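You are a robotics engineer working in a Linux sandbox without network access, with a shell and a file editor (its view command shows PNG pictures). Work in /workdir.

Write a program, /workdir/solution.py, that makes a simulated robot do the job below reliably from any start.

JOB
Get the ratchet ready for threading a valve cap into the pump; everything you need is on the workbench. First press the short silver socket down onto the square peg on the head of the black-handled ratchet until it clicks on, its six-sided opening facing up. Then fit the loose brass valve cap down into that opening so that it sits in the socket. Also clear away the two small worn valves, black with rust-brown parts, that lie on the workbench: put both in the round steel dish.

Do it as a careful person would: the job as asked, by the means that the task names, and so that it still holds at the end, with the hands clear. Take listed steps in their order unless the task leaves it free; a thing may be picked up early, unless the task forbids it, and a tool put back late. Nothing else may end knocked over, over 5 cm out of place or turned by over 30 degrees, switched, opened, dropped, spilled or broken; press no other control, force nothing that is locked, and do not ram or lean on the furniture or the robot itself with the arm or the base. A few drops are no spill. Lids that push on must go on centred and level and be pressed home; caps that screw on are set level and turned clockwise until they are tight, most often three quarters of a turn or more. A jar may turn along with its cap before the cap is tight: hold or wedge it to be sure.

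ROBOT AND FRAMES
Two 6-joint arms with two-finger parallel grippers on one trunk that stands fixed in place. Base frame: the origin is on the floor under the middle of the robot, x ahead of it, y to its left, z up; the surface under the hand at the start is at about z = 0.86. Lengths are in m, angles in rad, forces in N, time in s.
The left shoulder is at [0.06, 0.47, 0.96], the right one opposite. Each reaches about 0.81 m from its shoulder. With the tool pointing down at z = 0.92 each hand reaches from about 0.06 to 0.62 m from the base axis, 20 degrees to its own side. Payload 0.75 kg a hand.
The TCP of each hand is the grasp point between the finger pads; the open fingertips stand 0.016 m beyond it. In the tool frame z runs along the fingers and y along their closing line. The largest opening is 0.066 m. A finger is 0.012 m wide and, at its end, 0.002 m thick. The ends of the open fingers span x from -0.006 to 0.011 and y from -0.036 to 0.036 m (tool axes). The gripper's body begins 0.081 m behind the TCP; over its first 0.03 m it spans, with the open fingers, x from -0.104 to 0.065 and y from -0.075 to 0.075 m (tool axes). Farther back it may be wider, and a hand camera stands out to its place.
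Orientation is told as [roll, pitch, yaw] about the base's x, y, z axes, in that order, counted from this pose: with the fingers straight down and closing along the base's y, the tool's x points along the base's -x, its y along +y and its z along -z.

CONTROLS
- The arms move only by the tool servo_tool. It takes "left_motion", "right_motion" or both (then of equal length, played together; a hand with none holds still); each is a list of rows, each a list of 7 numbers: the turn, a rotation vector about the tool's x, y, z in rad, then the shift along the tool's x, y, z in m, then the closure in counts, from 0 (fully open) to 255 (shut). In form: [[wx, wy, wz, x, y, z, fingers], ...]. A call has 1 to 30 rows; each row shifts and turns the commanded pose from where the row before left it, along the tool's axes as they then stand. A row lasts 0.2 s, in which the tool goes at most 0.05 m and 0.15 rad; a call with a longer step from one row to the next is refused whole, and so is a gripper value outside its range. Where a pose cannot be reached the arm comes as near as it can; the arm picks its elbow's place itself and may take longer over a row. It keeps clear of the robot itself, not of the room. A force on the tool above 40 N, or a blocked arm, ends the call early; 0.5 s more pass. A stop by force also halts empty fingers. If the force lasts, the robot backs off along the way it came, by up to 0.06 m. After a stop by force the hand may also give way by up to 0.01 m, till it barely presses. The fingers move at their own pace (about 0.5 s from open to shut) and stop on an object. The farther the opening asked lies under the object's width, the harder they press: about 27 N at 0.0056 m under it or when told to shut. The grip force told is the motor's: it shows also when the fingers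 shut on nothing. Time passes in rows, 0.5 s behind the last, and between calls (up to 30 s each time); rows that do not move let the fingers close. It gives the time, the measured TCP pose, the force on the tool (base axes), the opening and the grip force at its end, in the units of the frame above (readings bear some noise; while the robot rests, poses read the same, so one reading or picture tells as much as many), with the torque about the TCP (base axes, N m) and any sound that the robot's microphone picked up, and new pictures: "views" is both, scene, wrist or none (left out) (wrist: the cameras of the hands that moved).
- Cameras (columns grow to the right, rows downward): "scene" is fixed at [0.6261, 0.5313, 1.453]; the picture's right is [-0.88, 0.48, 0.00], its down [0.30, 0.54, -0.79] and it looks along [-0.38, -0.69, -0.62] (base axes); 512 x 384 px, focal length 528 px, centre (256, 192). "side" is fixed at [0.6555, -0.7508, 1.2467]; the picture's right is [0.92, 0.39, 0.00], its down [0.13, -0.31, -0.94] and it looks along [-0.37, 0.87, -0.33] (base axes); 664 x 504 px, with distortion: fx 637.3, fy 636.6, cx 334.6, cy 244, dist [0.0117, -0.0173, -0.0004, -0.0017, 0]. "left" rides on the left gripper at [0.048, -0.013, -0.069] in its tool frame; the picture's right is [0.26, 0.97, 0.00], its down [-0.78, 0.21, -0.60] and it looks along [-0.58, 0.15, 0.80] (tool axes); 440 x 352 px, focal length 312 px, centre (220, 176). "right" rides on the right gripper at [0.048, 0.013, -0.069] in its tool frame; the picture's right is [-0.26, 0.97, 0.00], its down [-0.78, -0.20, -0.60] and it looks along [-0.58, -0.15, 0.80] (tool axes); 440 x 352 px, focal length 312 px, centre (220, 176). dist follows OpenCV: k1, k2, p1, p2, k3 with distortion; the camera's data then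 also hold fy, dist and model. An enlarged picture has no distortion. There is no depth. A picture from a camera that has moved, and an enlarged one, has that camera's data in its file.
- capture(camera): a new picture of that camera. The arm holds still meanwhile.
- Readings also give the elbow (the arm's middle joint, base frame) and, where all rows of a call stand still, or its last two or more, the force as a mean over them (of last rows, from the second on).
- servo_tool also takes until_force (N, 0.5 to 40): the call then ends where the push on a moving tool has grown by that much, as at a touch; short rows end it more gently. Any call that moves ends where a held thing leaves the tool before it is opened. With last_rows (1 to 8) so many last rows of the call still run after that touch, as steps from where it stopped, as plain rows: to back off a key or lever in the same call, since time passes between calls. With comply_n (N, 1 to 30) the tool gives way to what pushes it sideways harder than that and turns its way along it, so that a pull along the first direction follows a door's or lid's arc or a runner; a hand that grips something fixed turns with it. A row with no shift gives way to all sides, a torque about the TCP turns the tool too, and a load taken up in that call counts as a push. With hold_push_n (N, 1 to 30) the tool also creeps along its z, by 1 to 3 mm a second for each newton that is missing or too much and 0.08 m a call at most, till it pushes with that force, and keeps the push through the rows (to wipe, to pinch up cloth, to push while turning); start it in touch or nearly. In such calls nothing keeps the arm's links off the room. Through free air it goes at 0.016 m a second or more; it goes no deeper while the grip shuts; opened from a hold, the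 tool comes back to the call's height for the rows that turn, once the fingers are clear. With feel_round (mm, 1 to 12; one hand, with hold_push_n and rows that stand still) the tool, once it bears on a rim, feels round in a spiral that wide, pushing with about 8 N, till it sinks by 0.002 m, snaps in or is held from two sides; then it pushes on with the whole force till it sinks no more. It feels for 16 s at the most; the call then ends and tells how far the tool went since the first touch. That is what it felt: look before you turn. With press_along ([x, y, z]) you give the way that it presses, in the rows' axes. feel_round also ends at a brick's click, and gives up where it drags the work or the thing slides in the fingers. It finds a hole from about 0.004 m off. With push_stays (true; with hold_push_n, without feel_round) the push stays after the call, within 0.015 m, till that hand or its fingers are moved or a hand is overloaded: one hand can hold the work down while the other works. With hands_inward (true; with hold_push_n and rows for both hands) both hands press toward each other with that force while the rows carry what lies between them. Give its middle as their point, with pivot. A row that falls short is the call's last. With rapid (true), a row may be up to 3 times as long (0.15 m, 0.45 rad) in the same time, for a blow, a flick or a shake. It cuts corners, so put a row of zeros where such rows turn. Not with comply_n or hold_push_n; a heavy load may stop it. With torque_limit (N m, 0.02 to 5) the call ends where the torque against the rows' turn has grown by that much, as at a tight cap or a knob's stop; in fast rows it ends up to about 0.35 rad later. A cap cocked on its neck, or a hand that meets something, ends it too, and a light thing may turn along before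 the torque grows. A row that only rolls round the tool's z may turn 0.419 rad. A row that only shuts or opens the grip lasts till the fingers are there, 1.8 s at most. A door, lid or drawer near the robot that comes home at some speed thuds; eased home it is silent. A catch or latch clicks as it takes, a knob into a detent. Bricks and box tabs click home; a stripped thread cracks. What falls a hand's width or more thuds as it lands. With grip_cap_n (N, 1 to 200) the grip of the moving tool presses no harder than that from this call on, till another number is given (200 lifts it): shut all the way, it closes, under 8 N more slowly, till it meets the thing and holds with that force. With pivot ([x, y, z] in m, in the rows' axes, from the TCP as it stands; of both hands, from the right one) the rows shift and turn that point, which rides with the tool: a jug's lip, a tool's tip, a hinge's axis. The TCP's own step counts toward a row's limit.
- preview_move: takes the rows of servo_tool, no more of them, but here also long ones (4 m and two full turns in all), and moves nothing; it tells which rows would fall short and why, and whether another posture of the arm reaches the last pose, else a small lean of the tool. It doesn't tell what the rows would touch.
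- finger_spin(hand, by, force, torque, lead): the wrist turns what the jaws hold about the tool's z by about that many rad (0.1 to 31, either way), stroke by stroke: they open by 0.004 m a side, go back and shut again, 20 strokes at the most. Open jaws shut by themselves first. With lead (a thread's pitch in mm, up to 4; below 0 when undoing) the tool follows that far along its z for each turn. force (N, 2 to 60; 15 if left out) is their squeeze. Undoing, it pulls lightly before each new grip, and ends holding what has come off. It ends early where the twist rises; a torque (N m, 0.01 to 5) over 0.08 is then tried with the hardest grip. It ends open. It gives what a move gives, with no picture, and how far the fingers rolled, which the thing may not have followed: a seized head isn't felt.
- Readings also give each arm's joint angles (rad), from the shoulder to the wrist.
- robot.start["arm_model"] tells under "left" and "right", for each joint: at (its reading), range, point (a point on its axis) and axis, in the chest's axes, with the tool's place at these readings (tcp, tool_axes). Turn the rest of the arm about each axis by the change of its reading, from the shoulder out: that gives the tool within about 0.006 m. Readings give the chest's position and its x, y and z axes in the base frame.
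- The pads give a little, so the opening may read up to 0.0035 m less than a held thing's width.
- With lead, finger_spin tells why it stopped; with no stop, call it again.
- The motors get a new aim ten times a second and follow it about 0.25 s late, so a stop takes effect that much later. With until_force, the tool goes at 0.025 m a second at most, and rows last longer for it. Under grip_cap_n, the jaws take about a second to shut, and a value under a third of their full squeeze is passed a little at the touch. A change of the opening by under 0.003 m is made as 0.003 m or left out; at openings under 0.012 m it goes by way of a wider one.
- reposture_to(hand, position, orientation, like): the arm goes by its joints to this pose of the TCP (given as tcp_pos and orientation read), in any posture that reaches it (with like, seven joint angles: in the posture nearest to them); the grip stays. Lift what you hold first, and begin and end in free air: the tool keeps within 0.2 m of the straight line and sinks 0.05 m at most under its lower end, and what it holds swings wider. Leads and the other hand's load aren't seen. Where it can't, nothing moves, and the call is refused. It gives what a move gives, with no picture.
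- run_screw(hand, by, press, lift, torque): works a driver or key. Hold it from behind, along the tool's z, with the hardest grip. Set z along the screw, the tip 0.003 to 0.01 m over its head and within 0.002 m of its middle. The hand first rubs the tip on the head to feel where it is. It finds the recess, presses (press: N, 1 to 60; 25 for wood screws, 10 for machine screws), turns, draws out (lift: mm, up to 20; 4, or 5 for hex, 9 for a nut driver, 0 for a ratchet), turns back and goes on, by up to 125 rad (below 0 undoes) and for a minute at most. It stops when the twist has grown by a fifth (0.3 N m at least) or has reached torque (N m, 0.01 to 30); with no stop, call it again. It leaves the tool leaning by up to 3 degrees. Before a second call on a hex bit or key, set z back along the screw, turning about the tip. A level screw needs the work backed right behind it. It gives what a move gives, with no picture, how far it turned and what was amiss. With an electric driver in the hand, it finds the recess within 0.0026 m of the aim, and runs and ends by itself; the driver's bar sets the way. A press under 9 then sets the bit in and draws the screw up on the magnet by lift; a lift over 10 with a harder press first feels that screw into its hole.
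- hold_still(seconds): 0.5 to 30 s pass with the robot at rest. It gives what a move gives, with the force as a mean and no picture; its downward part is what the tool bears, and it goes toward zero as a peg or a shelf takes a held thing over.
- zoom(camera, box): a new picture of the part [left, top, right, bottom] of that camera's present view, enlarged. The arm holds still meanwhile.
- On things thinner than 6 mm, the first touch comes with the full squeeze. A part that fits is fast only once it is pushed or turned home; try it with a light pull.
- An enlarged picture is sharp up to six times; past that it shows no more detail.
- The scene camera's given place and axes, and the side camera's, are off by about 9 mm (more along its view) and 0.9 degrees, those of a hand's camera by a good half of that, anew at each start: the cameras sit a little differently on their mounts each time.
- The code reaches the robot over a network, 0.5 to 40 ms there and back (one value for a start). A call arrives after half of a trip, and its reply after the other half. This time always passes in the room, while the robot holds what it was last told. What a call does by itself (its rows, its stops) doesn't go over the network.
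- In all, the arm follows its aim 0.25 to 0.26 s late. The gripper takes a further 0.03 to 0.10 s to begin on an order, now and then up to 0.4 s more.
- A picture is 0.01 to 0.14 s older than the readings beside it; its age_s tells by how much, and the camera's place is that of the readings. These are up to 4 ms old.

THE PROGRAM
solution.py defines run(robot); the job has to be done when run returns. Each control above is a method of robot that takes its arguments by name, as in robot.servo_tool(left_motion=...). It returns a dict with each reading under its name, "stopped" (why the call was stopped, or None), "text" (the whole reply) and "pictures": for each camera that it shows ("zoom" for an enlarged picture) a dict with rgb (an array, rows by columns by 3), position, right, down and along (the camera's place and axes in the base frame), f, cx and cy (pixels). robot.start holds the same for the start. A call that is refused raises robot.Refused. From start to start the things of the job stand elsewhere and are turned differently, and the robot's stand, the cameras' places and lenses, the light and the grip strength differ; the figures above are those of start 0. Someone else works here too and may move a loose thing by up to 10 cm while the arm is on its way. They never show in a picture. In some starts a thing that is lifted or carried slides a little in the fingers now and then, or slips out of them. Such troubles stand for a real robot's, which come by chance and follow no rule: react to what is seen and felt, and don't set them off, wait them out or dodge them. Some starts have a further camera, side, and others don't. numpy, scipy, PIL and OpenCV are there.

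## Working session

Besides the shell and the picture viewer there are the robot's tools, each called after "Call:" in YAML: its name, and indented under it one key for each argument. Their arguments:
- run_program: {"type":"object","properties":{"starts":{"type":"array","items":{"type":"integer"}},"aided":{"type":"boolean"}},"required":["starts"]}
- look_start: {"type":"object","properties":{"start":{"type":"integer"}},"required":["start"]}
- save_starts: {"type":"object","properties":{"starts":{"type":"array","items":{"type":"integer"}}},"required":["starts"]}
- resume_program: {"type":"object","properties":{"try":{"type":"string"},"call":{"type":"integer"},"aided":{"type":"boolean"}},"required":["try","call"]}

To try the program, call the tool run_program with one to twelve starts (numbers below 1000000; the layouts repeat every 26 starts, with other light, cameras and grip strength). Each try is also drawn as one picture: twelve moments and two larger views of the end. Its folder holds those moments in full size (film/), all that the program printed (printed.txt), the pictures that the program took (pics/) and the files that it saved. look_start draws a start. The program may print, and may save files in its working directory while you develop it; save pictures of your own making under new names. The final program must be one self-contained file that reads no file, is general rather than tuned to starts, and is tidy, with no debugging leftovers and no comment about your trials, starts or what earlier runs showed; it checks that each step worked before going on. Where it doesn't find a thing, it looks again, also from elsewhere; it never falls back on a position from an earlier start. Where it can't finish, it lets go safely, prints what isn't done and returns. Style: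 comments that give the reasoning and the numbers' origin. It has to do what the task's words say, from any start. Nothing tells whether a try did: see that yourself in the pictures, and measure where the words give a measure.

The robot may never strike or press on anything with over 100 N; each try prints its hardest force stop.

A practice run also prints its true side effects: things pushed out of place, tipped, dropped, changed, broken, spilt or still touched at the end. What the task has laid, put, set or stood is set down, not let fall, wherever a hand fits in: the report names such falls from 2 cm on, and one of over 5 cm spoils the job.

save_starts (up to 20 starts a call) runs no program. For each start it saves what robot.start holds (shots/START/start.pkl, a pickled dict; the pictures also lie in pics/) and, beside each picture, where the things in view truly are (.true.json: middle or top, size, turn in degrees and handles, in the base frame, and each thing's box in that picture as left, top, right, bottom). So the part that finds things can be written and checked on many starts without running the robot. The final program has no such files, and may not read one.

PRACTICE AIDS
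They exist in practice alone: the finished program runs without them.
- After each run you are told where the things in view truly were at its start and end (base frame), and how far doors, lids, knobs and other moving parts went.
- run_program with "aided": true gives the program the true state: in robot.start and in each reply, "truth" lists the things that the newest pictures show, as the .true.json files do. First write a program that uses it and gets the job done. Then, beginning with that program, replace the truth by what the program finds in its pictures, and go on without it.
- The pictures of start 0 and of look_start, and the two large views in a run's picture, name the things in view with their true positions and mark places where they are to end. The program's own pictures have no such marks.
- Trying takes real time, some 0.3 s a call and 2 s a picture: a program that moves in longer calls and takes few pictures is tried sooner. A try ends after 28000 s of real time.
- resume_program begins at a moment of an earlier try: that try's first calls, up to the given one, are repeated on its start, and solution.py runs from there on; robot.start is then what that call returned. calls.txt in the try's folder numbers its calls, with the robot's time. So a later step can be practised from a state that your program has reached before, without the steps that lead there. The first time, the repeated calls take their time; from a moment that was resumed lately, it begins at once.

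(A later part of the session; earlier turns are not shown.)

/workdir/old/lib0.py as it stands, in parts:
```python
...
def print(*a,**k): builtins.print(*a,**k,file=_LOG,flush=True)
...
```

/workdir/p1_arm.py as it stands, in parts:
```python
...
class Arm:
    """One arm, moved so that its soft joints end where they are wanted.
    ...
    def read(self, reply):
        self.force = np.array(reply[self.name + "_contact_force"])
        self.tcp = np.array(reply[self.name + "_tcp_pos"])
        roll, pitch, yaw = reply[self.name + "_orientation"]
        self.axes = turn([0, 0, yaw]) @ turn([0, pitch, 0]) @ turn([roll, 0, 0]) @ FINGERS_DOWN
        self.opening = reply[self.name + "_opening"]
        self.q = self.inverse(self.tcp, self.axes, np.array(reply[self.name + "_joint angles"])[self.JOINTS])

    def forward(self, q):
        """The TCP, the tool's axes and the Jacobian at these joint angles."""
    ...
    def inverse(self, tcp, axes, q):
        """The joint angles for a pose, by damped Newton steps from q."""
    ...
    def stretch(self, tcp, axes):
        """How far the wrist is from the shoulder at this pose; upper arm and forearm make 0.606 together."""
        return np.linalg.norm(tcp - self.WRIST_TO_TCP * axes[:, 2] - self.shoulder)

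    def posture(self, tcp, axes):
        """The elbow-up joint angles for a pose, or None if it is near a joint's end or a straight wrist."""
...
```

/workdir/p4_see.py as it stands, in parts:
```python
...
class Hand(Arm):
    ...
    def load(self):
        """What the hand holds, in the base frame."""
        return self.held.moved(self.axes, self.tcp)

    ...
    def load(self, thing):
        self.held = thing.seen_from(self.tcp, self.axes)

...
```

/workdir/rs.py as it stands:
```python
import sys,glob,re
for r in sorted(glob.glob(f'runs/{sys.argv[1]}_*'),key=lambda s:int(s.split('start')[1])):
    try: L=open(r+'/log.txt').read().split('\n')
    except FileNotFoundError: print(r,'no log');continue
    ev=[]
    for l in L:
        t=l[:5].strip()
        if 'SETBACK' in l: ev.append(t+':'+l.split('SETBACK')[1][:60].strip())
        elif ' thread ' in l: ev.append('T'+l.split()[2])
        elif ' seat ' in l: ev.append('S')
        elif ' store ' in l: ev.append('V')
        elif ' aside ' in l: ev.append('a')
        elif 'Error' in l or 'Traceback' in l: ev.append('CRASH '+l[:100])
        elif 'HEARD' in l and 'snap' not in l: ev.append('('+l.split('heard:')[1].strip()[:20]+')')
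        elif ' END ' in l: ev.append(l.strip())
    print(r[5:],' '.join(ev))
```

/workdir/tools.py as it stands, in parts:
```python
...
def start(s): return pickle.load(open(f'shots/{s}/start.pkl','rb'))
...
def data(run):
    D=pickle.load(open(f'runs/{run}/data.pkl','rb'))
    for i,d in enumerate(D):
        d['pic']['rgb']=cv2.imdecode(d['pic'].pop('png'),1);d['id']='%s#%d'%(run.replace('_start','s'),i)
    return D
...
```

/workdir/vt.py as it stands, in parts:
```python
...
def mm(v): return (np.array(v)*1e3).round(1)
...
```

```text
truly, at the end (base frame, m): ratchet wrench drive middle [0.31, 0.042, 0.887], turned to -0.0 degrees (shut 0.0, open 360.0); brass valve cap middle [0.31, 0.041, 0.909], turned -173.0 degrees; wrench socket middle [0.31, 0.042, 0.898], turned 6.0 degrees; worn valve middle [0.452, -0.131, 0.883], turned 168.0 degrees; steel parts dish middle [0.436, -0.154, 0.881], turned 142.0 degrees; worn valve middle [0.423, -0.173, 0.883], turned 22.0 degrees; ratchet wrench middle [0.31, 0.153, 0.874], turned -90.0 degrees; coupler sleeve middle [0.568, 0.218, 1.209], slid to -0.0 (shut 0.0, open 0.005); off button middle [0.566, -0.112, 1.194], slid to -0.0 (shut 0.0, open 0.004); on button middle [0.566, -0.112, 1.214], slid to -0.0 (shut 0.0, open 0.004); flat screwdriver middle [0.502, 0.468, 0.87], turned 1.0 degrees; warning tag middle [0.639, -0.255, 1.099], turned to -0.0 degrees (shut 0.0, open 80.0); wheel middle [0.543, -0.084, 0.962], turned to -0.0 degrees (shut 0.0, open 360.0); pressure knob middle [0.639, 0.218, 1.279], turned to 0.0 degrees (shut 0.0, open 330.0); relief valve middle [0.63, 0.061, 1.144], turned 0.0 degrees; brass blanking plug middle [0.635, 0.083, 1.208], turned 0.0 degrees
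truly, parts that move: ratchet wrench drive turns from 0 (shut) to 360 (open) degrees: -0 at the start, -0.1 to 0.3 on the way, -0 at the end; coupler sleeve slides from 0 (shut) to 5 (open) mm: -0 at the start, -0 to -0 on the way, -0 at the end; pressure knob turns from 0 (shut) to 330 (open) degrees: 0 at the start, 0 to 0 on the way, 0 at the end; warning tag turns from 0 (shut) to 80 (open) degrees: -0 at the start, -0 to -0 on the way, -0 at the end; torque setting grip turns from 0 (shut) to 300 (open) degrees: 0 at the start, 0 to 0 on the way, 0 at the end; off button slides from 0 (shut) to 4 (open) mm: -0 at the start, -0 to -0 on the way, -0 at the end; on button slides from 0 (shut) to 4 (open) mm: -0 at the start, -0 to -0 on the way, -0 at the end; wheel turns from 0 (shut) to 360 (open) degrees: -0 at the start, -0 to -0 on the way, -0 at the end
Done: the socket has clicked on, the cap sits in it, and both valves are in the dish.

start 122: the program ran to its end; ended at 277 s after 280 calls; force stops 0; side effects: none; picture: runs/060_start122/film.png
truly, at the start (base frame, m): ratchet wrench drive middle [0.31, 0.042, 0.887], turned to -0.0 degrees (shut 0.0, open 360.0); brass valve cap middle [0.472, 0.064, 0.873], turned 81.0 degrees; wrench socket middle [0.46, 0.183, 0.876], turned -49.0 degrees; worn valve middle [0.419, 0.04, 0.869], turned -172.0 degrees; steel parts dish middle [0.365, -0.173, 0.881], turned 127.0 degrees; worn valve middle [0.361, -0.005, 0.869], turned -57.0 degrees; ratchet wrench middle [0.31, 0.153, 0.874], turned -90.0 degrees; coupler sleeve middle [0.568, 0.218, 1.209], slid to -0.0 (shut 0.0, open 0.005); off button middle [0.566, -0.112, 1.194], slid to -0.0 (shut 0.0, open 0.004); on button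 middle [0.566, -0.112, 1.214], slid to -0.0 (shut 0.0, open 0.004); wheel middle [0.543, -0.084, 0.962], turned to -0.0 degrees (shut 0.0, open 360.0); brass blanking plug middle [0.635, 0.083, 1.208], turned 0.0 degrees; pressure knob middle [0.639, 0.218, 1.279], turned to 0.0 degrees (shut 0.0, open 330.0); flat screwdriver middle [0.502, 0.467, 0.87], turned 1.0 degrees; pressure washer middle [0.725, 0.021, 1.315], turned -90.0 degrees
truly, at the end (base frame, m): ratchet wrench drive middle [0.316, 0.039, 0.887], turned to 10.1 degrees (shut 0.0, open 360.0); brass valve cap middle [0.318, 0.039, 0.91], turned 52.0 degrees; wrench socket middle [0.316, 0.039, 0.898], turned -72.0 degrees; worn valve middle [0.352, -0.195, 0.883], turned -173.0 degrees; steel parts dish middle [0.365, -0.173, 0.881], turned 127.0 degrees; worn valve middle [0.379, -0.148, 0.883], turned -55.0 degrees; ratchet wrench middle [0.312, 0.15, 0.874], turned -88.0 degrees; coupler sleeve middle [0.568, 0.218, 1.209], slid to -0.0 (shut 0.0, open 0.005); off button middle [0.566, -0.112, 1.194], slid to -0.0 (shut 0.0, open 0.004); on button middle [0.566, -0.112, 1.214], slid to -0.0 (shut 0.0, open 0.004); flat screwdriver middle [0.502, 0.467, 0.87], turned 1.0 degrees; wheel middle [0.543, -0.084, 0.962], turned to -0.0 degrees (shut 0.0, open 360.0); pressure knob middle [0.639, 0.218, 1.279], turned to 0.0 degrees (shut 0.0, open 330.0); brass blanking plug middle [0.635, 0.083, 1.208], turned 0.0 degrees
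truly, parts that move: ratchet wrench drive turns from 0 (shut) to 360 (open) degrees: -0 at the start, -0.1 to 10.1 on the way, 10.1 at the end; coupler sleeve slides from 0 (shut) to 5 (open) mm: -0 at the start, -0 to -0 on the way, -0 at the end; off button slides from 0 (shut) to 4 (open) mm: -0 at the start, -0 to -0 on the way, -0 at the end; on button slides from 0 (shut) to 4 (open) mm: -0 at the start, -0 to -0 on the way, -0 at the end; wheel turns from 0 (shut) to 360 (open) degrees: -0 at the start, -0 to -0 on the way, -0 at the end; pressure knob turns from 0 (shut) to 330 (open) degrees: 0 at the start, 0 to 0 on the way, 0 at the end; torque setting grip turns from 0 (shut) to 300 (open) degrees: 0 at the start, 0 to 0 on the way, 0 at the end; ratchet wrench reversing dial turns from 0 (shut) to 40 (open) degrees: -0 at the start, -0 to 1.2 on the way, 0.6 at the end
Done: the socket has clicked on, the cap sits in it, and both valves are in the dish.

start 123: the program ran to its end; ended at 266 s after 245 calls; force stops 0; side effects: none; picture: runs/060_start123/film.png
truly, at the start (base frame, m): ratchet wrench drive middle [0.31, -0.008, 0.887], turned to -0.0 degrees (shut 0.0, open 360.0); brass valve cap middle [0.429, 0.041, 0.873], turned -12.0 degrees; wrench socket middle [0.466, 0.21, 0.876], turned -14.0 degrees; worn valve middle [0.473, -0.13, 0.869], turned 71.0 degrees; steel parts dish middle [0.345, -0.262, 0.881], turned -8.0 degrees; worn valve middle [0.384, -0.062, 0.869], turned 30.0 degrees; ratchet wrench middle [0.31, 0.103, 0.874], turned -90.0 degrees; ratchet wrench reversing dial middle [0.31, -0.008, 0.863], turned to -0.0 degrees (shut 0.0, open 40.0); wheel middle [0.543, -0.134, 0.962], turned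 to -0.0 degrees (shut 0.0, open 360.0); off button middle [0.566, -0.162, 1.194], slid to -0.0 (shut 0.0, open 0.004); on button middle [0.566, -0.162, 1.214], slid to -0.0 (shut 0.0, open 0.004); coupler sleeve middle [0.568, 0.168, 1.209], slid to -0.0 (shut 0.0, open 0.005); relief valve middle [0.63, 0.011, 1.144], turned 0.0 degrees; brass blanking plug middle [0.635, 0.033, 1.208], turned 0.0 degrees; flat screwdriver middle [0.502, 0.417, 0.87], turned 1.0 degrees; warning tag middle [0.639, -0.306, 1.099], turned to -0.0 degrees (shut 0.0, open 80.0)
truly, at the end (base frame, m): ratchet wrench drive middle [0.314, -0.01, 0.887], turned to 4.8 degrees (shut 0.0, open 360.0); brass valve cap middle [0.313, -0.012, 0.91], turned 5.0 degrees; wrench socket middle [0.314, -0.01, 0.898], turned 10.0 degrees; worn valve middle [0.359, -0.283, 0.883], turned 71.0 degrees; steel parts dish middle [0.345, -0.262, 0.881], turned -8.0 degrees; worn valve middle [0.355, -0.24, 0.883], turned 29.0 degrees; ratchet wrench middle [0.312, 0.101, 0.874], turned -89.0 degrees; off button middle [0.566, -0.162, 1.194], slid to -0.0 (shut 0.0, open 0.004); coupler sleeve middle [0.568, 0.168, 1.209], slid to -0.0 (shut 0.0, open 0.005); on button middle [0.566, -0.162, 1.214], slid to -0.0 (shut 0.0, open 0.004); flat screwdriver middle [0.502, 0.417, 0.87], turned 1.0 degrees; wheel middle [0.543, -0.134, 0.962], turned to -0.0 degrees (shut 0.0, open 360.0); torque setting grip middle [0.399, 0.509, 0.874], turned to 0.0 degrees (shut 0.0, open 300.0); warning tag middle [0.639, -0.306, 1.099], turned to -0.0 degrees (shut 0.0, open 80.0); ratchet wrench reversing dial middle [0.314, -0.01, 0.863], turned to 0.1 degrees (shut 0.0, open 40.0); pressure knob middle [0.639, 0.168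, 1.279], turned to 0.0 degrees (shut 0.0, open 330.0)
truly, parts that move: ratchet wrench drive turns from 0 (shut) to 360 (open) degrees: -0 at the start, -0.1 to 4.8 on the way, 4.8 at the end; ratchet wrench reversing dial turns from 0 (shut) to 40 (open) degrees: -0 at the start, -0 to 0.1 on the way, 0.1 at the end; wheel turns from 0 (shut) to 360 (open) degrees: -0 at the start, -0 to -0 on the way, -0 at the end; off button slides from 0 (shut) to 4 (open) mm: -0 at the start, -0 to -0 on the way, -0 at the end; on button slides from 0 (shut) to 4 (open) mm: -0 at the start, -0 to -0 on the way, -0 at the end; coupler sleeve slides from 0 (shut) to 5 (open) mm: -0 at the start, -0 to -0 on the way, -0 at the end; warning tag turns from 0 (shut) to 80 (open) degrees: -0 at the start, -0 to -0 on the way, -0 at the end; pressure knob turns from 0 (shut) to 330 (open) degrees: 0 at the start, 0 to 0 on the way, 0 at the end
Done: the socket has clicked on, the cap sits in it, and both valves are in the dish.

start 124: the program ran to its end; ended at 321 s after 287 calls; force stops 0; side effects: none; picture: runs/060_start124/film.png
truly, at the start (base frame, m): ratchet wrench drive middle [0.36, -0.008, 0.887], turned to -0.0 degrees (shut 0.0, open 360.0); brass valve cap middle [0.516, 0.031, 0.873], turned 122.0 degrees; wrench socket middle [0.455, 0.291, 0.876], turned 114.0 degrees; worn valve middle [0.415, -0.06, 0.869], turned 130.0 degrees; steel parts dish middle [0.448, -0.234, 0.881], turned 3.0 degrees; worn valve middle [0.529, -0.103, 0.869], turned 37.0 degrees; ratchet wrench middle [0.36, 0.103, 0.874], turned -90.0 degrees; wheel middle [0.593, -0.134, 0.962], turned to -0.0 degrees (shut 0.0, open 360.0); coupler sleeve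 middle [0.618, 0.168, 1.209], slid to -0.0 (shut 0.0, open 0.005); off button middle [0.616, -0.162, 1.194], slid to -0.0 (shut 0.0, open 0.004); on button middle [0.616, -0.162, 1.214], slid to -0.0 (shut 0.0, open 0.004); relief valve middle [0.68, 0.011, 1.144], turned 0.0 degrees; brass blanking plug middle [0.685, 0.033, 1.208], turned 0.0 degrees; flat screwdriver middle [0.552, 0.418, 0.87], turned 1.0 degrees
truly, at the end (base frame, m): ratchet wrench drive middle [0.36, -0.008, 0.887], turned to 1.9 degrees (shut 0.0, open 360.0); brass valve cap middle [0.36, -0.01, 0.91], turned 147.0 degrees; wrench socket middle [0.36, -0.008, 0.898], turned 90.0 degrees; worn valve middle [0.461, -0.213, 0.883], turned 130.0 degrees; steel parts dish middle [0.448, -0.234, 0.881], turned 3.0 degrees; worn valve middle [0.472, -0.257, 0.883], turned 7.0 degrees; ratchet wrench middle [0.368, 0.103, 0.874], turned -94.0 degrees; flat screwdriver middle [0.552, 0.418, 0.87], turned 1.0 degrees; coupler sleeve middle [0.618, 0.168, 1.209], slid to -0.0 (shut 0.0, open 0.005); off button middle [0.616, -0.162, 1.194], slid to -0.0 (shut 0.0, open 0.004); on button middle [0.616, -0.162, 1.214], slid to -0.0 (shut 0.0, open 0.004); wheel middle [0.593, -0.134, 0.962], turned to -0.0 degrees (shut 0.0, open 360.0); warning tag middle [0.689, -0.305, 1.099], turned to -0.0 degrees (shut 0.0, open 80.0)
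truly, parts that move: ratchet wrench drive turns from 0 (shut) to 360 (open) degrees: -0 at the start, -0.2 to 1.9 on the way, 1.9 at the end; wheel turns from 0 (shut) to 360 (open) degrees: -0 at the start, -0 to -0 on the way, -0 at the end; coupler sleeve slides from 0 (shut) to 5 (open) mm: -0 at the start, -0 to -0 on the way, -0 at the end; off button slides from 0 (shut) to 4 (open) mm: -0 at the start, -0 to -0 on the way, -0 at the end; on button slides from 0 (shut) to 4 (open) mm: -0 at the start, -0 to -0 on the way, -0 at the end; warning tag turns from 0 (shut) to 80 (open) degrees: -0 at the start, -0 to -0 on the way, -0 at the end; pressure knob turns from 0 (shut) to 330 (open) degrees: 0 at the start, 0 to 0 on the way, 0 at the end; torque setting grip turns from 0 (shut) to 300 (open) degrees: 0 at the start, 0 to 0 on the way, 0 at the end
Looking again: the socket is not where it was.
Done: the socket has clicked on, the cap sits in it, and both valves are in the dish.

start 125: the program ran to its end; ended at 297 s after 275 calls; force stops 0; side effects: none; picture: runs/060_start125/film.png
truly, at the start (base frame, m): ratchet wrench drive middle [0.36, 0.042, 0.887], turned to -0.0 degrees (shut 0.0, open 360.0); brass valve cap middle [0.493, 0.053, 0.873], turned 128.0 degrees; wrench socket middle [0.493, 0.191, 0.876], turned 174.0 degrees; worn valve middle [0.44, 0.01, 0.869], turned -163.0 degrees; steel parts dish middle [0.447, -0.213, 0.881], turned 129.0 degrees; worn valve middle [0.403, 0.198, 0.869], turned -106.0 degrees; ratchet wrench middle [0.36, 0.153, 0.874], turned -90.0 degrees; ratchet wrench reversing dial middle [0.36, 0.042, 0.863], turned to -0.0 degrees (shut 0.0, open 40.0); coupler sleeve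 middle [0.618, 0.218, 1.209], slid to -0.0 (shut 0.0, open 0.005); wheel middle [0.593, -0.084, 0.962], turned to -0.0 degrees (shut 0.0, open 360.0); off button middle [0.616, -0.112, 1.194], slid to -0.0 (shut 0.0, open 0.004); on button middle [0.616, -0.112, 1.214], slid to -0.0 (shut 0.0, open 0.004); relief valve middle [0.68, 0.061, 1.144], turned 0.0 degrees; brass blanking plug middle [0.685, 0.083, 1.208], turned 0.0 degrees; pressure knob middle [0.689, 0.218, 1.279], turned to 0.0 degrees (shut 0.0, open 330.0); flat screwdriver middle [0.552, 0.467, 0.87], turned 1.0 degrees
truly, at the end (base frame, m): ratchet wrench drive middle [0.362, 0.041, 0.887], turned to 17.7 degrees (shut 0.0, open 360.0); brass valve cap middle [0.361, 0.038, 0.91], turned 144.0 degrees; wrench socket middle [0.362, 0.041, 0.898], turned -154.0 degrees; worn valve middle [0.488, -0.213, 0.883], turned 161.0 degrees; steel parts dish middle [0.447, -0.213, 0.881], turned 130.0 degrees; worn valve middle [0.425, -0.209, 0.883], turned -163.0 degrees; ratchet wrench middle [0.361, 0.152, 0.874], turned -90.0 degrees; coupler sleeve middle [0.618, 0.218, 1.209], slid to -0.0 (shut 0.0, open 0.005); ratchet wrench reversing dial middle [0.362, 0.041, 0.863], turned to 0.4 degrees (shut 0.0, open 40.0); flat screwdriver middle [0.552, 0.467, 0.87], turned 1.0 degrees; off button middle [0.616, -0.112, 1.194], slid to -0.0 (shut 0.0, open 0.004); on button middle [0.616, -0.112, 1.214], slid to -0.0 (shut 0.0, open 0.004); torque setting grip middle [0.449, 0.559, 0.874], turned to 0.0 degrees (shut 0.0, open 300.0); warning tag middle [0.689, -0.256, 1.099], turned to -0.0 degrees (shut 0.0, open 80.0); wheel middle [0.593, -0.084, 0.962], turned to -0.0 degrees (shut 0.0, open 360.0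)
truly, parts that move: ratchet wrench drive turns from 0 (shut) to 360 (open) degrees: -0 at the start, -0 to 17.7 on the way, 17.7 at the end; ratchet wrench reversing dial turns from 0 (shut) to 40 (open) degrees: -0 at the start, -0 to 0.5 on the way, 0.4 at the end; coupler sleeve slides from 0 (shut) to 5 (open) mm: -0 at the start, -0 to -0 on the way, -0 at the end; wheel turns from 0 (shut) to 360 (open) degrees: -0 at the start, -0 to -0 on the way, -0 at the end; off button slides from 0 (shut) to 4 (open) mm: -0 at the start, -0 to -0 on the way, -0 at the end; on button slides from 0 (shut) to 4 (open) mm: -0 at the start, -0 to -0 on the way, -0 at the end; pressure knob turns from 0 (shut) to 330 (open) degrees: 0 at the start, 0 to 0 on the way, 0 at the end; warning tag turns from 0 (shut) to 80 (open) degrees: -0 at the start, -0 to -0 on the way, -0 at the end
Done: the socket has clicked on, the cap sits in it, and both valves are in the dish.

start 126: the program ran to its end; ended at 398 s after 343 calls; force stops 0; side effects: worn valve was dropped, not set down; worn valve was let fall 23 cm into its place; picture: runs/060_start126/film.png
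truly, at the start (base frame, m): ratchet wrench drive middle [0.31, 0.042, 0.887], turned to -0.0 degrees (shut 0.0, open 360.0); brass valve cap middle [0.4, 0.127, 0.873], turned 115.0 degrees; wrench socket middle [0.454, 0.32, 0.876], turned 170.0 degrees; worn valve middle [0.462, -0.016, 0.869], turned -5.0 degrees; steel parts dish middle [0.42, -0.137, 0.881], turned -92.0 degrees; worn valve middle [0.371, 0.014, 0.869], turned 49.0 degrees; ratchet wrench middle [0.31, 0.153, 0.874], turned -90.0 degrees; wheel middle [0.543, -0.084, 0.962], turned to -0.0 degrees (shut 0.0, open 360.0); coupler sleeve middle [0.568, 0.218, 1.209], slid to -0.0 (shut 0.0, open 0.005); off button middle [0.566, -0.112, 1.194], slid to -0.0 (shut 0.0, open 0.004); on button middle [0.566, -0.112, 1.214], slid to -0.0 (shut 0.0, open 0.004); relief valve middle [0.63, 0.061, 1.144], turned 0.0 degrees; brass blanking plug middle [0.635, 0.083, 1.208], turned 0.0 degrees; pressure knob middle [0.639, 0.218, 1.279], turned to 0.0 degrees (shut 0.0, open 330.0); warning tag middle [0.639, -0.256, 1.099], turned to -0.0 degrees (shut 0.0, open 80.0); flat screwdriver middle [0.502, 0.467, 0.87], turned 1.0 degrees
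truly, at the end (base frame, m): ratchet wrench drive middle [0.318, 0.037, 0.887], turned to -0.1 degrees (shut 0.0, open 360.0); brass valve cap middle [0.318, 0.037, 0.909], turned 98.0 degrees; wrench socket middle [0.318, 0.037, 0.898], turned 98.0 degrees; worn valve middle [0.419, -0.169, 0.882], turned 48.0 degrees; steel parts dish middle [0.42, -0.137, 0.881], turned -92.0 degrees; worn valve middle [0.446, -0.099, 0.883], turned -7.0 degrees; ratchet wrench middle [0.313, 0.148, 0.874], turned -88.0 degrees; flat screwdriver middle [0.502, 0.467, 0.87], turned 1.0 degrees; off button middle [0.566, -0.112, 1.194], slid to -0.0 (shut 0.0, open 0.004); on button middle [0.566, -0.112, 1.214], slid to -0.0 (shut 0.0, open 0.004); torque setting grip middle [0.399, 0.559, 0.874], turned to 0.0 degrees (shut 0.0, open 300.0); coupler sleeve middle [0.568, 0.218, 1.209], slid to -0.0 (shut 0.0, open 0.005); warning tag middle [0.639, -0.256, 1.099], turned to -0.0 degrees (shut 0.0, open 80.0); wheel middle [0.543, -0.084, 0.962], turned to -0.0 degrees (shut 0.0, open 360.0)
truly, parts that move: ratchet wrench drive turns from 0 (shut) to 360 (open) degrees: -0 at the start, -0.1 to 0.1 on the way, -0.1 at the end; wheel turns from 0 (shut) to 360 (open) degrees: -0 at the start, -0 to -0 on the way, -0 at the end; coupler sleeve slides from 0 (shut) to 5 (open) mm: -0 at the start, -0 to -0 on the way, -0 at the end; off button slides from 0 (shut) to 4 (open) mm: -0 at the start, -0 to -0 on the way, -0 at the end; on button slides from 0 (shut) to 4 (open) mm: -0 at the start, -0 to -0 on the way, -0 at the end; pressure knob turns from 0 (shut) to 330 (open) degrees: 0 at the start, 0 to 0 on the way, 0 at the end; warning tag turns from 0 (shut) to 80 (open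) degrees: -0 at the start, -0 to -0 on the way, -0 at the end; torque setting grip turns from 0 (shut) to 300 (open) degrees: 0 at the start, 0 to 0 on the way, 0 at the end
Looking again: the socket is not where it was.
Done: the socket has clicked on, the cap sits in it, and both valves are in the dish.

start 127: the program ran to its end; ended at 342 s after 302 calls; force stops 0; side effects: none; picture: runs/060_start127/film.png
truly, at the start (base frame, m): ratchet wrench drive middle [0.31, 0.042, 0.887], turned to -0.0 degrees (shut 0.0, open 360.0); brass valve cap middle [0.408, 0.141, 0.873], turned 46.0 degrees; wrench socket middle [0.45, 0.259, 0.876], turned 136.0 degrees; worn valve middle [0.416, -0.054, 0.869], turned -34.0 degrees; steel parts dish middle [0.33, -0.217, 0.881], turned 140.0 degrees; worn valve middle [0.427, 0.055, 0.869], turned -44.0 degrees; ratchet wrench middle [0.31, 0.153, 0.874], turned -90.0 degrees; ratchet wrench reversing dial middle [0.31, 0.042, 0.863], turned to -0.0 degrees (shut 0.0, open 40.0); coupler sleeve middle [0.568, 0.218, 1.209], slid to -0.0 (shut 0.0, open 0.005); wheel middle [0.543, -0.084, 0.962], turned to -0.0 degrees (shut 0.0, open 360.0); off button middle [0.566, -0.112, 1.194], slid to -0.0 (shut 0.0, open 0.004); on button middle [0.566, -0.112, 1.214], slid to -0.0 (shut 0.0, open 0.004); flat screwdriver middle [0.502, 0.467, 0.87], turned 1.0 degrees; relief valve middle [0.63, 0.061, 1.144], turned 0.0 degrees; pressure knob middle [0.639, 0.218, 1.279], turned to 0.0 degrees (shut 0.0, open 330.0); brass blanking plug middle [0.635, 0.083, 1.208], turned 0.0 degrees
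truly, at the end (base frame, m): ratchet wrench drive middle [0.307, 0.04, 0.887], turned to 2.5 degrees (shut 0.0, open 360.0); brass valve cap middle [0.307, 0.038, 0.91], turned -25.0 degrees; wrench socket middle [0.307, 0.04, 0.898], turned 97.0 degrees; worn valve middle [0.338, -0.192, 0.883], turned -29.0 degrees; steel parts dish middle [0.33, -0.217, 0.881], turned 141.0 degrees; worn valve middle [0.343, -0.227, 0.883], turned -101.0 degrees; ratchet wrench middle [0.307, 0.151, 0.874], turned -90.0 degrees; coupler sleeve middle [0.568, 0.218, 1.209], slid to -0.0 (shut 0.0, open 0.005); off button middle [0.566, -0.112, 1.194], slid to -0.0 (shut 0.0, open 0.004); on button middle [0.566, -0.112, 1.214], slid to -0.0 (shut 0.0, open 0.004); warning tag middle [0.639, -0.256, 1.099], turned to -0.0 degrees (shut 0.0, open 80.0); ratchet wrench reversing dial middle [0.307, 0.04, 0.863], turned to 0.0 degrees (shut 0.0, open 40.0); wheel middle [0.543, -0.084, 0.962], turned to -0.0 degrees (shut 0.0, open 360.0); pressure knob middle [0.639, 0.218, 1.279], turned to 0.0 degrees (shut 0.0, open 330.0); relief valve middle [0.63, 0.061, 1.144], turned 0.0 degrees; brass blanking plug middle [0.635, 0.083, 1.208], turned 0.0 degrees
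truly, parts that move: ratchet wrench drive turns from 0 (shut) to 360 (open) degrees: -0 at the start, -0.1 to 2.5 on the way, 2.5 at the end; ratchet wrench reversing dial turns from 0 (shut) to 40 (open) degrees: -0 at the start, -0 to 0.1 on the way, 0 at the end; coupler sleeve slides from 0 (shut) to 5 (open) mm: -0 at the start, -0 to -0 on the way, -0 at the end; wheel turns from 0 (shut) to 360 (open) degrees: -0 at the start, -0 to -0 on the way, -0 at the end; off button slides from 0 (shut) to 4 (open) mm: -0 at the start, -0 to -0 on the way, -0 at the end; on button slides from 0 (shut) to 4 (open) mm: -0 at the start, -0 to -0 on the way, -0 at the end; pressure knob turns from 0 (shut) to 330 (open) degrees: 0 at the start, 0 to 0 on the way, 0 at the end; warning tag turns from 0 (shut) to 80 (open) degrees: -0 at the start, -0 to -0 on the way, -0 at the end
Looking again: the socket is not where it was.
Done: the socket has clicked on, the cap sits in it, and both valves are in the dish.

start 128: the program ran to its end; ended at 286 s after 264 calls; force stops 0; side effects: none; picture: runs/060_start128/film.png
truly, at the start (base frame, m): ratchet wrench drive middle [0.31, -0.008, 0.887], turned to -0.0 degrees (shut 0.0, open 360.0); brass valve cap middle [0.418, 0.093, 0.873], turned -50.0 degrees; wrench socket middle [0.428, 0.183, 0.876], turned 0.0 degrees; worn valve middle [0.37, 0.028, 0.869], turned -122.0 degrees; steel parts dish middle [0.421, -0.208, 0.881], turned -76.0 degrees; worn valve middle [0.474, 0.028, 0.869], turned 37.0 degrees; ratchet wrench reversing dial middle [0.31, -0.008, 0.863], turned to -0.0 degrees (shut 0.0, open 40.0); ratchet wrench middle [0.31, 0.103, 0.874], turned -90.0 degrees; coupler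 sleeve middle [0.568, 0.168, 1.209], slid to -0.0 (shut 0.0, open 0.005); wheel middle [0.543, -0.134, 0.962], turned to -0.0 degrees (shut 0.0, open 360.0); off button middle [0.566, -0.162, 1.194], slid to -0.0 (shut 0.0, open 0.004); on button middle [0.566, -0.162, 1.214], slid to -0.0 (shut 0.0, open 0.004); relief valve middle [0.63, 0.011, 1.144], turned 0.0 degrees; flat screwdriver middle [0.502, 0.417, 0.87], turned 1.0 degrees; torque setting grip middle [0.399, 0.509, 0.874], turned to 0.0 degrees (shut 0.0, open 300.0); warning tag middle [0.639, -0.306, 1.099], turned to -0.0 degrees (shut 0.0, open 80.0)
truly, at the end (base frame, m): ratchet wrench drive middle [0.311, -0.008, 0.887], turned to 3.8 degrees (shut 0.0, open 360.0); brass valve cap middle [0.312, -0.008, 0.909], turned -50.0 degrees; wrench socket middle [0.311, -0.008, 0.898], turned 9.0 degrees; worn valve middle [0.427, -0.179, 0.883], turned 169.0 degrees; steel parts dish middle [0.421, -0.208, 0.881], turned -76.0 degrees; worn valve middle [0.431, -0.219, 0.883], turned -19.0 degrees; ratchet wrench middle [0.311, 0.103, 0.874], turned -90.0 degrees; off button middle [0.566, -0.162, 1.194], slid to -0.0 (shut 0.0, open 0.004); coupler sleeve middle [0.568, 0.168, 1.209], slid to -0.0 (shut 0.0, open 0.005); on button middle [0.566, -0.162, 1.214], slid to -0.0 (shut 0.0, open 0.004); flat screwdriver middle [0.502, 0.417, 0.87], turned 1.0 degrees; wheel middle [0.543, -0.134, 0.962], turned to -0.0 degrees (shut 0.0, open 360.0); torque setting grip middle [0.399, 0.509, 0.874], turned to 0.0 degrees (shut 0.0, open 300.0); warning tag middle [0.639, -0.306, 1.099], turned to -0.0 degrees (shut 0.0, open 80.0); ratchet wrench reversing dial middle [0.311, -0.008, 0.863], turned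 to 0.0 degrees (shut 0.0, open 40.0); long-nose pliers middle [0.403, 0.587, 0.866], turned 8.0 degrees
truly, parts that move: ratchet wrench drive turns from 0 (shut) to 360 (open) degrees: -0 at the start, -0.1 to 3.8 on the way, 3.8 at the end; ratchet wrench reversing dial turns from 0 (shut) to 40 (open) degrees: -0 at the start, -0 to 0.3 on the way, 0 at the end; coupler sleeve slides from 0 (shut) to 5 (open) mm: -0 at the start, -0 to -0 on the way, -0 at the end; wheel turns from 0 (shut) to 360 (open) degrees: -0 at the start, -0 to -0 on the way, -0 at the end; off button slides from 0 (shut) to 4 (open) mm: -0 at the start, -0 to -0 on the way, -0 at the end; on button slides from 0 (shut) to 4 (open) mm: -0 at the start, -0 to -0 on the way, -0 at the end; torque setting grip turns from 0 (shut) to 300 (open) degrees: 0 at the start, 0 to 0 on the way, 0 at the end; warning tag turns from 0 (shut) to 80 (open) degrees: -0 at the start, -0 to -0 on the way, -0 at the end
Done: the socket has clicked on, the cap sits in it, and both valves are in the dish.

start 129: the program ran to its end; ended at 346 s after 301 calls; force stops 0; side effects: none; picture: runs/060_start129/film.png
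truly, at the start (base frame, m): ratchet wrench drive middle [0.31, 0.042, 0.887], turned to -0.0 degrees (shut 0.0, open 360.0); brass valve cap middle [0.261, 0.199, 0.873], turned 66.0 degrees; wrench socket middle [0.397, 0.317, 0.876], turned -3.0 degrees; worn valve middle [0.454, 0.096, 0.869], turned 119.0 degrees; steel parts dish middle [0.35, -0.109, 0.881], turned -43.0 degrees; worn valve middle [0.48, -0.045, 0.869], turned -164.0 degrees; ratchet wrench middle [0.31, 0.153, 0.874], turned -90.0 degrees; coupler sleeve middle [0.568, 0.218, 1.209], slid to -0.0 (shut 0.0, open 0.005); wheel middle [0.543, -0.084, 0.962], turned to -0.0 degrees (shut 0.0, open 360.0); off button middle [0.566, -0.112, 1.194], slid to -0.0 (shut 0.0, open 0.004); on button middle [0.566, -0.112, 1.214], slid to -0.0 (shut 0.0, open 0.004); pressure knob middle [0.639, 0.218, 1.279], turned to 0.0 degrees (shut 0.0, open 330.0); flat screwdriver middle [0.502, 0.468, 0.87], turned 1.0 degrees; torque setting grip middle [0.398, 0.559, 0.874], turned to 0.0 degrees (shut 0.0, open 300.0); warning tag middle [0.639, -0.255, 1.099], turned to -0.0 degrees (shut 0.0, open 80.0); pressure washer middle [0.725, 0.021, 1.315], turned -90.0 degrees
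truly, at the end (base frame, m): ratchet wrench drive middle [0.308, 0.034, 0.887], turned to -0.1 degrees (shut 0.0, open 360.0); brass valve cap middle [0.308, 0.032, 0.91], turned 6.0 degrees; wrench socket middle [0.308, 0.034, 0.898], turned 6.0 degrees; worn valve middle [0.346, -0.089, 0.883], turned 119.0 degrees; steel parts dish middle [0.35, -0.109, 0.881], turned -43.0 degrees; worn valve middle [0.377, -0.141, 0.883], turned 160.0 degrees; ratchet wrench middle [0.309, 0.145, 0.874], turned -90.0 degrees; coupler sleeve middle [0.568, 0.218, 1.209], slid to -0.0 (shut 0.0, open 0.005); off button middle [0.566, -0.112, 1.194], slid to -0.0 (shut 0.0, open 0.004); on button middle [0.566, -0.112, 1.214], slid to -0.0 (shut 0.0, open 0.004); flat screwdriver middle [0.502, 0.468, 0.87], turned 1.0 degrees; warning tag middle [0.639, -0.255, 1.099], turned to -0.0 degrees (shut 0.0, open 80.0); wheel middle [0.543, -0.084, 0.962], turned to -0.0 degrees (shut 0.0, open 360.0); torque setting grip middle [0.398, 0.559, 0.874], turned to 0.0 degrees (shut 0.0, open 300.0); pressure knob middle [0.639, 0.218, 1.279], turned to 0.0 degrees (shut 0.0, open 330.0); long-nose pliers middle [0.403, 0.637, 0.866], turned 8.0 degrees
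truly, parts that move: ratchet wrench drive turns from 0 (shut) to 360 (open) degrees: -0 at the start, -0.1 to -0 on the way, -0.1 at the end; coupler sleeve slides from 0 (shut) to 5 (open) mm: -0 at the start, -0 to -0 on the way, -0 at the end; wheel turns from 0 (shut) to 360 (open) degrees: -0 at the start, -0 to -0 on the way, -0 at the end; off button slides from 0 (shut) to 4 (open) mm: -0 at the start, -0 to -0 on the way, -0 at the end; on button slides from 0 (shut) to 4 (open) mm: -0 at the start, -0 to -0 on the way, -0 at the end; pressure knob turns from 0 (shut) to 330 (open) degrees: 0 at the start, 0 to 0 on the way, 0 at the end; torque setting grip turns from 0 (shut) to 300 (open) degrees: 0 at the start, 0 to 0 on the way, 0 at the end; warning tag turns from 0 (shut) to 80 (open) degrees: -0 at the start, -0 to -0 on the way, -0 at the end
Done: the socket has clicked on, the cap sits in it, and both valves are in the dish.
```

```bash
cd /workdir && python3 rs.py 060; grep -nE "store|stored|HEARD|opening|fetch|SETBACK" runs/060_start126/log.txt | cut -c1-170 | tail -22; sed -n '/^class Hand/,$p' p4_see.py
```

```text
060_start118 T0 S S V V 296 END cpu 37
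060_start119 T0 S V V 294 END cpu 37
060_start120 T0 S V V 288 END cpu 37
060_start121 T0 S a V a V 370 END cpu 46
060_start122 T0 T1 S V V 277 END cpu 37
060_start123 T0 S V V 266 END cpu 34
060_start124 56:the socket is not where it was T0 S V V 321 END cpu 47
060_start125 T0 S V a V 297 END cpu 37
060_start126 65:the socket is not where it was T0 T1 S V V (thud) 398 END cpu 50
060_start127 70:the socket is not where it was T0 S V V 342 END cpu 43
060_start128 T0 S V V 286 END cpu 32
060_start129 T0 T1 S V V 346 END cpu 47
24:   56 fetch socket(456,321,-1 t2 y50 s0.68) direct [left yaw -15 lean 15 cost 0.3] best [left yaw -15 lean 15 cost 0.3]
26:   65 SETBACK the socket is not where it was
50:  124 fetch socket(449,372,-1 t2 y40 s0.73) direct [left yaw -15 lean 15 cost 0.0] best [left yaw -15 lean 15 cost 0.0]
54:  141   opening 0.0273
103:  212      HEARD heard: snap
117:  228 fetch cap(403,126,1 t2 y55 s0.67) direct [left yaw -65 lean 15 cost 0.3] best [left yaw -65 lean 15 cost 0.3]
121:  242   opening 0.0209
151:  284   stored
156:  287 fetch valve(362,24,14 t2 y72 s0.69) direct [right yaw -240 lean 30 cost 4.8] best [right yaw -240 lean 30 cost 4.8]
160:  306   opening 0.0133
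161:  307 store [right yaw 60 lean 30 cost 0.4] valve(429,-87,15 t4 y11 s0.71)
166:  325   stored valve(438,-71,19 t0 y0 s0.00)
171:  331 fetch valve(465,-17,3 t3 y16 s0.66) direct [left yaw -45 lean 38 cost 16.3] best [left yaw -45 lean 38 cost 16.3]
175:  350   opening 0.0145
176:  351 store [left yaw -75 lean 38 cost 7.4] valve(403,-131,14 t2 y-18 s0.71)
179:  362      HEARD heard: thud
182:  373   stored valve(413,-143,19 t0 y0 s0.00) valve(438,-71,19 t0 y0 s0.00)
class Hand(Arm):
    """An arm with its camera and what it holds."""

    DETAIL = 3000       # pixels to the metre at which outlines are fitted

    def __init__(self, robot, name):
        super().__init__(robot, name)
        self.camera = None          # a picture with its camera's place in the tool frame
        self.fingers_seen = None    # the fingers' pose in the tool frame, going by that place
        self.view = None            # the last close-up
        self.held = None            # in the tool frame

    def picture(self, box=None):
        """A picture is older than the pose that comes with it, so the soft arm is first left to come to rest."""
        if not self.at_rest:
            self.read(self.call(self.robot.hold_still, seconds=0.5))
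            self.at_rest = True
        control = partial(self.robot.zoom, box=box) if box else self.robot.capture
        reply = self.call(control, camera=self.name)
        keep(self, reply)  #D
        return reply["pictures"]["zoom" if box else self.name]

    def calibrate(self, pictures):
        """Find how the camera sits on its mount, from where it sees the open fingers.

        The pictures, the last of them from the present pose, are averaged: the fingers stay and the rest fades.
        """
        last = pictures[-1]
        self.camera = {**last, **{name: last[name] @ self.axes for name in ("right", "down", "along")},
                       "position": (last["position"] - self.tcp) @ self.axes,
                       "rgb": np.exp(np.mean([np.log(picture["rgb"] + 10.0) for picture in pictures], axis=0)) - 10}
        view = View(self.camera)
        guesses = [Thing("fingers", view.axes[2] * depth) for depth in np.arange(-0.018, 0.02, 0.003)]
        fit = search(view, fingers_shape(self.opening), guesses, 0.016, [0.02] * 3 + [0.008] * 3, view.axes[2])
        log('calib', self.name, mm(fit.foot), round(fit.score, 2))  #D
        if self.fingers_seen is None or fit.score > self.fingers_seen.score:
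            self.fingers_seen = fit

    def view_of(self, picture, tcp, axes, focal=np.inf, masks_load=True):
        """The view of a picture taken at this pose, with the camera placed so as to see the fingers where they are."""
        rotation = axes @ self.fingers_seen.axes.T @ axes.T
        view = View(picture, rotation, tcp - rotation @ (tcp + axes @ self.fingers_seen.foot), focal)
        for side in (-1, 1):
            view.block(finger_points(self.opening, side, 0.052) @ axes.T + tcp)
        if self.held and masks_load:
            view.block(self.held.moved(axes, tcp).hull())
        return view

    def outlook(self):
        """What a picture would take in, in the tool frame."""
        return self.view_of(self.camera, np.zeros(3), np.eye(3))

    def look(self):
        return self.view_of(self.picture(), self.tcp, self.axes)

    def close_up(self, thing, doubt, masks_load=True):
        """An enlarged view of a thing whose place is in so much doubt: that is sharper, and glares less."""
        outlook, middle = self.outlook(), (thing.middle - self.tcp) @ self.axes
        size, depth = np.array(outlook.blocked.shape[::-1]), max(outlook.depth(middle), 0.05)
        half = size / 2 * min(1, 2 * (0.024 + doubt) * outlook.focal / depth / size[1])    # no part is over 48 mm wide
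        centre = np.clip(outlook.pixels(middle), half, size - half)
        picture = self.picture(np.r_[centre - half, centre + half].round(2).clip(0, [*size, *size]).tolist())
        DATA[-1]['depth'] = depth  #D
        self.view = self.view_of(picture, self.tcp, self.axes, self.DETAIL * depth, masks_load)
        return self.view

    def sight(self, near, doubt, any_yaw=False, shape=None):
        """Measure a thing: first find it, then have it fill the picture, so that the exposure suits its glare."""
        if doubt > 0.006:
            near = locate(self.close_up(near, doubt), near, doubt, any_yaw, shape)
            if near.score < 0.15:
                return near
        return locate(self.close_up(near, 0.003), near, 0.006, any_yaw, shape)

    def measure_load(self):
        """Fit the load near its last pose; unless that is plainly right, wherever it may have slid; then close in."""
        if self.held.kind == "valve":       # too little of a valve shows between the fingers
            return
        # Degrees about the tool's x, about the fingers' closing line and about the load's own axis; mm along the view.
        narrow = [-6, 0, 6], [-10, 0, 10], [0], [-4, 0, 4]
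        wide = [-12, 0, 12], range(-90, 91, 15), [-20, 0, 20], [-4, 4]
        hold, fit = self.tcp + self.axes @ HOLD, replace(self.load, score=0.0)
        for spread, doubt in (narrow, 0.003), (wide, 0.018), (narrow, 0.003), (narrow, 0.003):
            view, guesses = self.close_up(fit, doubt, masks_load=False), []
            for roll, pitch, spin, depth in product(*spread):
                rotation = turn(self.axes @ np.radians([roll, pitch, 0])) @ turn(np.radians(spin) * fit.axis)
                guesses.append(fit.moved(rotation, hold - rotation @ hold + depth / 1000 * view.axes[2]))
            stay = refine(view, SHAPES[fit.kind], fit, fit, TRIM)
            other = search(view, SHAPES[fit.kind], guesses, max(doubt, 0.008), IN_HAND, view.axes[2])
            fit = other if other.score > stay.score + 0.03 else stay
            if fit.score > 0.5 and spread is narrow:
                break
            show('load?', view, fit, self.load)  #D
        show('load', view, fit, self.load)  #D
        self.load = fit if fit.score > SURE[fit.kind] else replace(self.load, score=0.0)

    @property
    def load(self):
        """What the hand holds, in the base frame."""
        return self.held.moved(self.axes, self.tcp)

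    @load.setter
    def load(self, thing):
        self.held = thing.seen_from(self.tcp, self.axes)

    def release(self):
        self.ease()
        opening, self.held = self.held.breadth() + RELEASE, None
        self.fingers(opening)
```

```bash
cd /workdir && sed -n 166,186p runs/060_start126/log.txt | cut -c1-170; awk '{print}' runs/060_start126/calls.txt | tail -42 | cut -c1-150
```

```text
  325   stored valve(438,-71,19 t0 y0 s0.00)
  325 inspect [471.8  -7.9 860. ] [left yaw -45 lean 17 cost 0.0]
  331   notice valve(463,-15,0 t0 y0 s1.00)
  331    #98 identify valve(466,-18,1 t2 y18 s0.64) d [ 3.2 -2.9  1. ] | off true [ 4. -2.  1.] tilt 0
  331    #99 locate valve(465,-17,3 t3 y16 s0.66) d [-0.8  0.8  1.5] | off true [ 3. -1.  2.] tilt 0
  331 fetch valve(465,-17,3 t3 y16 s0.66) direct [left yaw -45 lean 38 cost 16.3] best [left yaw -45 lean 38 cost 16.3]
  339    #100 locate valve(461,-20,2 t2 y14 s0.64) d [-3.7 -3.4 -0.1] | off true [-1. -4.  2.] tilt 0
  339    #101 locate valve(461,-20,3 t3 y13 s0.63) d [-0.3  0.1  0.2] | off true [-1. -4.  3.] tilt 0
  346    #102 locate valve(460,-21,2 t2 y12 s0.71) d [-0.7 -0.9 -1.1] | off true [-2. -5.  2.] tilt 0
  350   opening 0.0145
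  351 store [left yaw -75 lean 38 cost 7.4] valve(403,-131,14 t2 y-18 s0.71)
  351    move [74.2]
  357    #103 locate dish(420,-141,-1 t1 y2 s0.53) d [  4.6 -31.5  -6.7] | off true [-0. -4. -1.] tilt 0
  362      HEARD heard: thud
  362 inspect [ 415.1 -109.1  865.2] [right yaw 45 lean 3 cost 0.2]
  373    #104 locate dish(415,-109,5 t1 y2 s0.68) d [-0.2 -0.3  5.5] | off true [-5. 27.  6.] tilt 0
  373   stored valve(413,-143,19 t0 y0 s0.00) valve(438,-71,19 t0 y0 s0.00)
  373   cap depth 16.7 tilt 1
  373 inspect [322.2  34.2 875. ] [left yaw -60 lean 17 cost 0.0]
  380    #105 locate peg(337,6,5 t1 y4 s0.32) d [ 15.  -28.3   5.5] | off true [ 19. -32.   6.] tilt None
  380    #106 locate peg(337,6,5 t1 y8 s0.26) d [ 0.  -0.2 -0.3] | off true [ 19. -32.   5.] tilt None
302 339.6 s zoom
303 341.7 s servo_tool
304 343.0 s servo_tool
305 344.6 s servo_tool
306 345.6 s hold_still
307 345.6 s zoom
308 347.1 s servo_tool
309 348.6 s servo_tool
310 349.6 s servo_tool
311 351.0 s servo_tool
312 352.4 s servo_tool
313 354.7 s servo_tool
314 355.6 s servo_tool
315 356.6 s hold_still
316 356.7 s capture
317 357.9 s servo_tool
318 358.7 s servo_tool
319 360.3 s servo_tool
320 361.4 s servo_tool
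321 362.4 s servo_tool
322 368.2 s servo_tool
323 370.0 s servo_tool
324 372.0 s servo_tool
325 373.0 s hold_still
326 373.0 s capture
327 375.4 s servo_tool
328 379.1 s servo_tool
329 380.2 s hold_still
330 380.2 s zoom
331 380.5 s zoom
332 380.7 s zoom
333 381.0 s zoom
334 385.2 s servo_tool
335 389.7 s servo_tool
336 390.8 s hold_still
337 390.8 s zoom
338 391.5 s zoom
339 391.6 s zoom
340 391.9 s zoom
341 392.0 s zoom
342 393.7 s servo_tool
343 398.3 s servo_tool
```

```bash
cd /workdir && cat > t_reach.py <<'E'
exec(open('vt.py').read())
import types
st=pickle.load(open('shots/0/start.pkl','rb'))
D=data('060_start126');d=D[103]
h=Arm(types.SimpleNamespace(start=st),'left')
print(mm(d['tcp']),h.stretch(d['tcp'],d['axes']))
q=h.posture(d['tcp'],d['axes']);print(q)
for dz in (0,-0.008,-0.016,-0.02,-0.024,-0.028):
    t=d['tcp']+[0.0046,-0.0315,dz];q=h.inverse(t,d['axes'],q);print(dz,round(h.stretch(t,d['axes']),4),q.round(2),mm(h.forward(q)[0]-t))
E
python3 t_reach.py; ls runs/060_start126/film
```

```text
[ 400.4 -124.5  919. ] 0.579666228480465
[ 1.    0.88  0.78  0.25  0.86 -0.43]
0 0.6082 [ 1.02  1.07  0.4   0.2   1.04 -0.35] [-2.9  5.8  2.9]
-0.008 0.6067 [ 1.02  1.2   0.3   0.2   1.13 -0.33] [ -7.9  12.9 -45.7]
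-0.016 0.6053 [ 1.02  1.17  0.3   0.2   1.07 -0.35] [-1.6  2.6 -9.8]
-0.02 0.6046 [ 1.02  1.16  0.31  0.21  1.05 -0.35] [-0.  0. -0.]
-0.024 0.604 [ 1.02  1.15  0.34  0.21  1.02 -0.36] [-0.  0. -0.]
-0.028 0.6034 [ 1.02  1.14  0.37  0.21  1.01 -0.36] [-0.  0. -0.]
00_0s.png
01_24s.png
02_45s.png
03_71s.png
04_98s.png
05_121s.png
06_157s.png
07_186s.png
08_230s.png
09_284s.png
10_335s.png
11_398s.png
```

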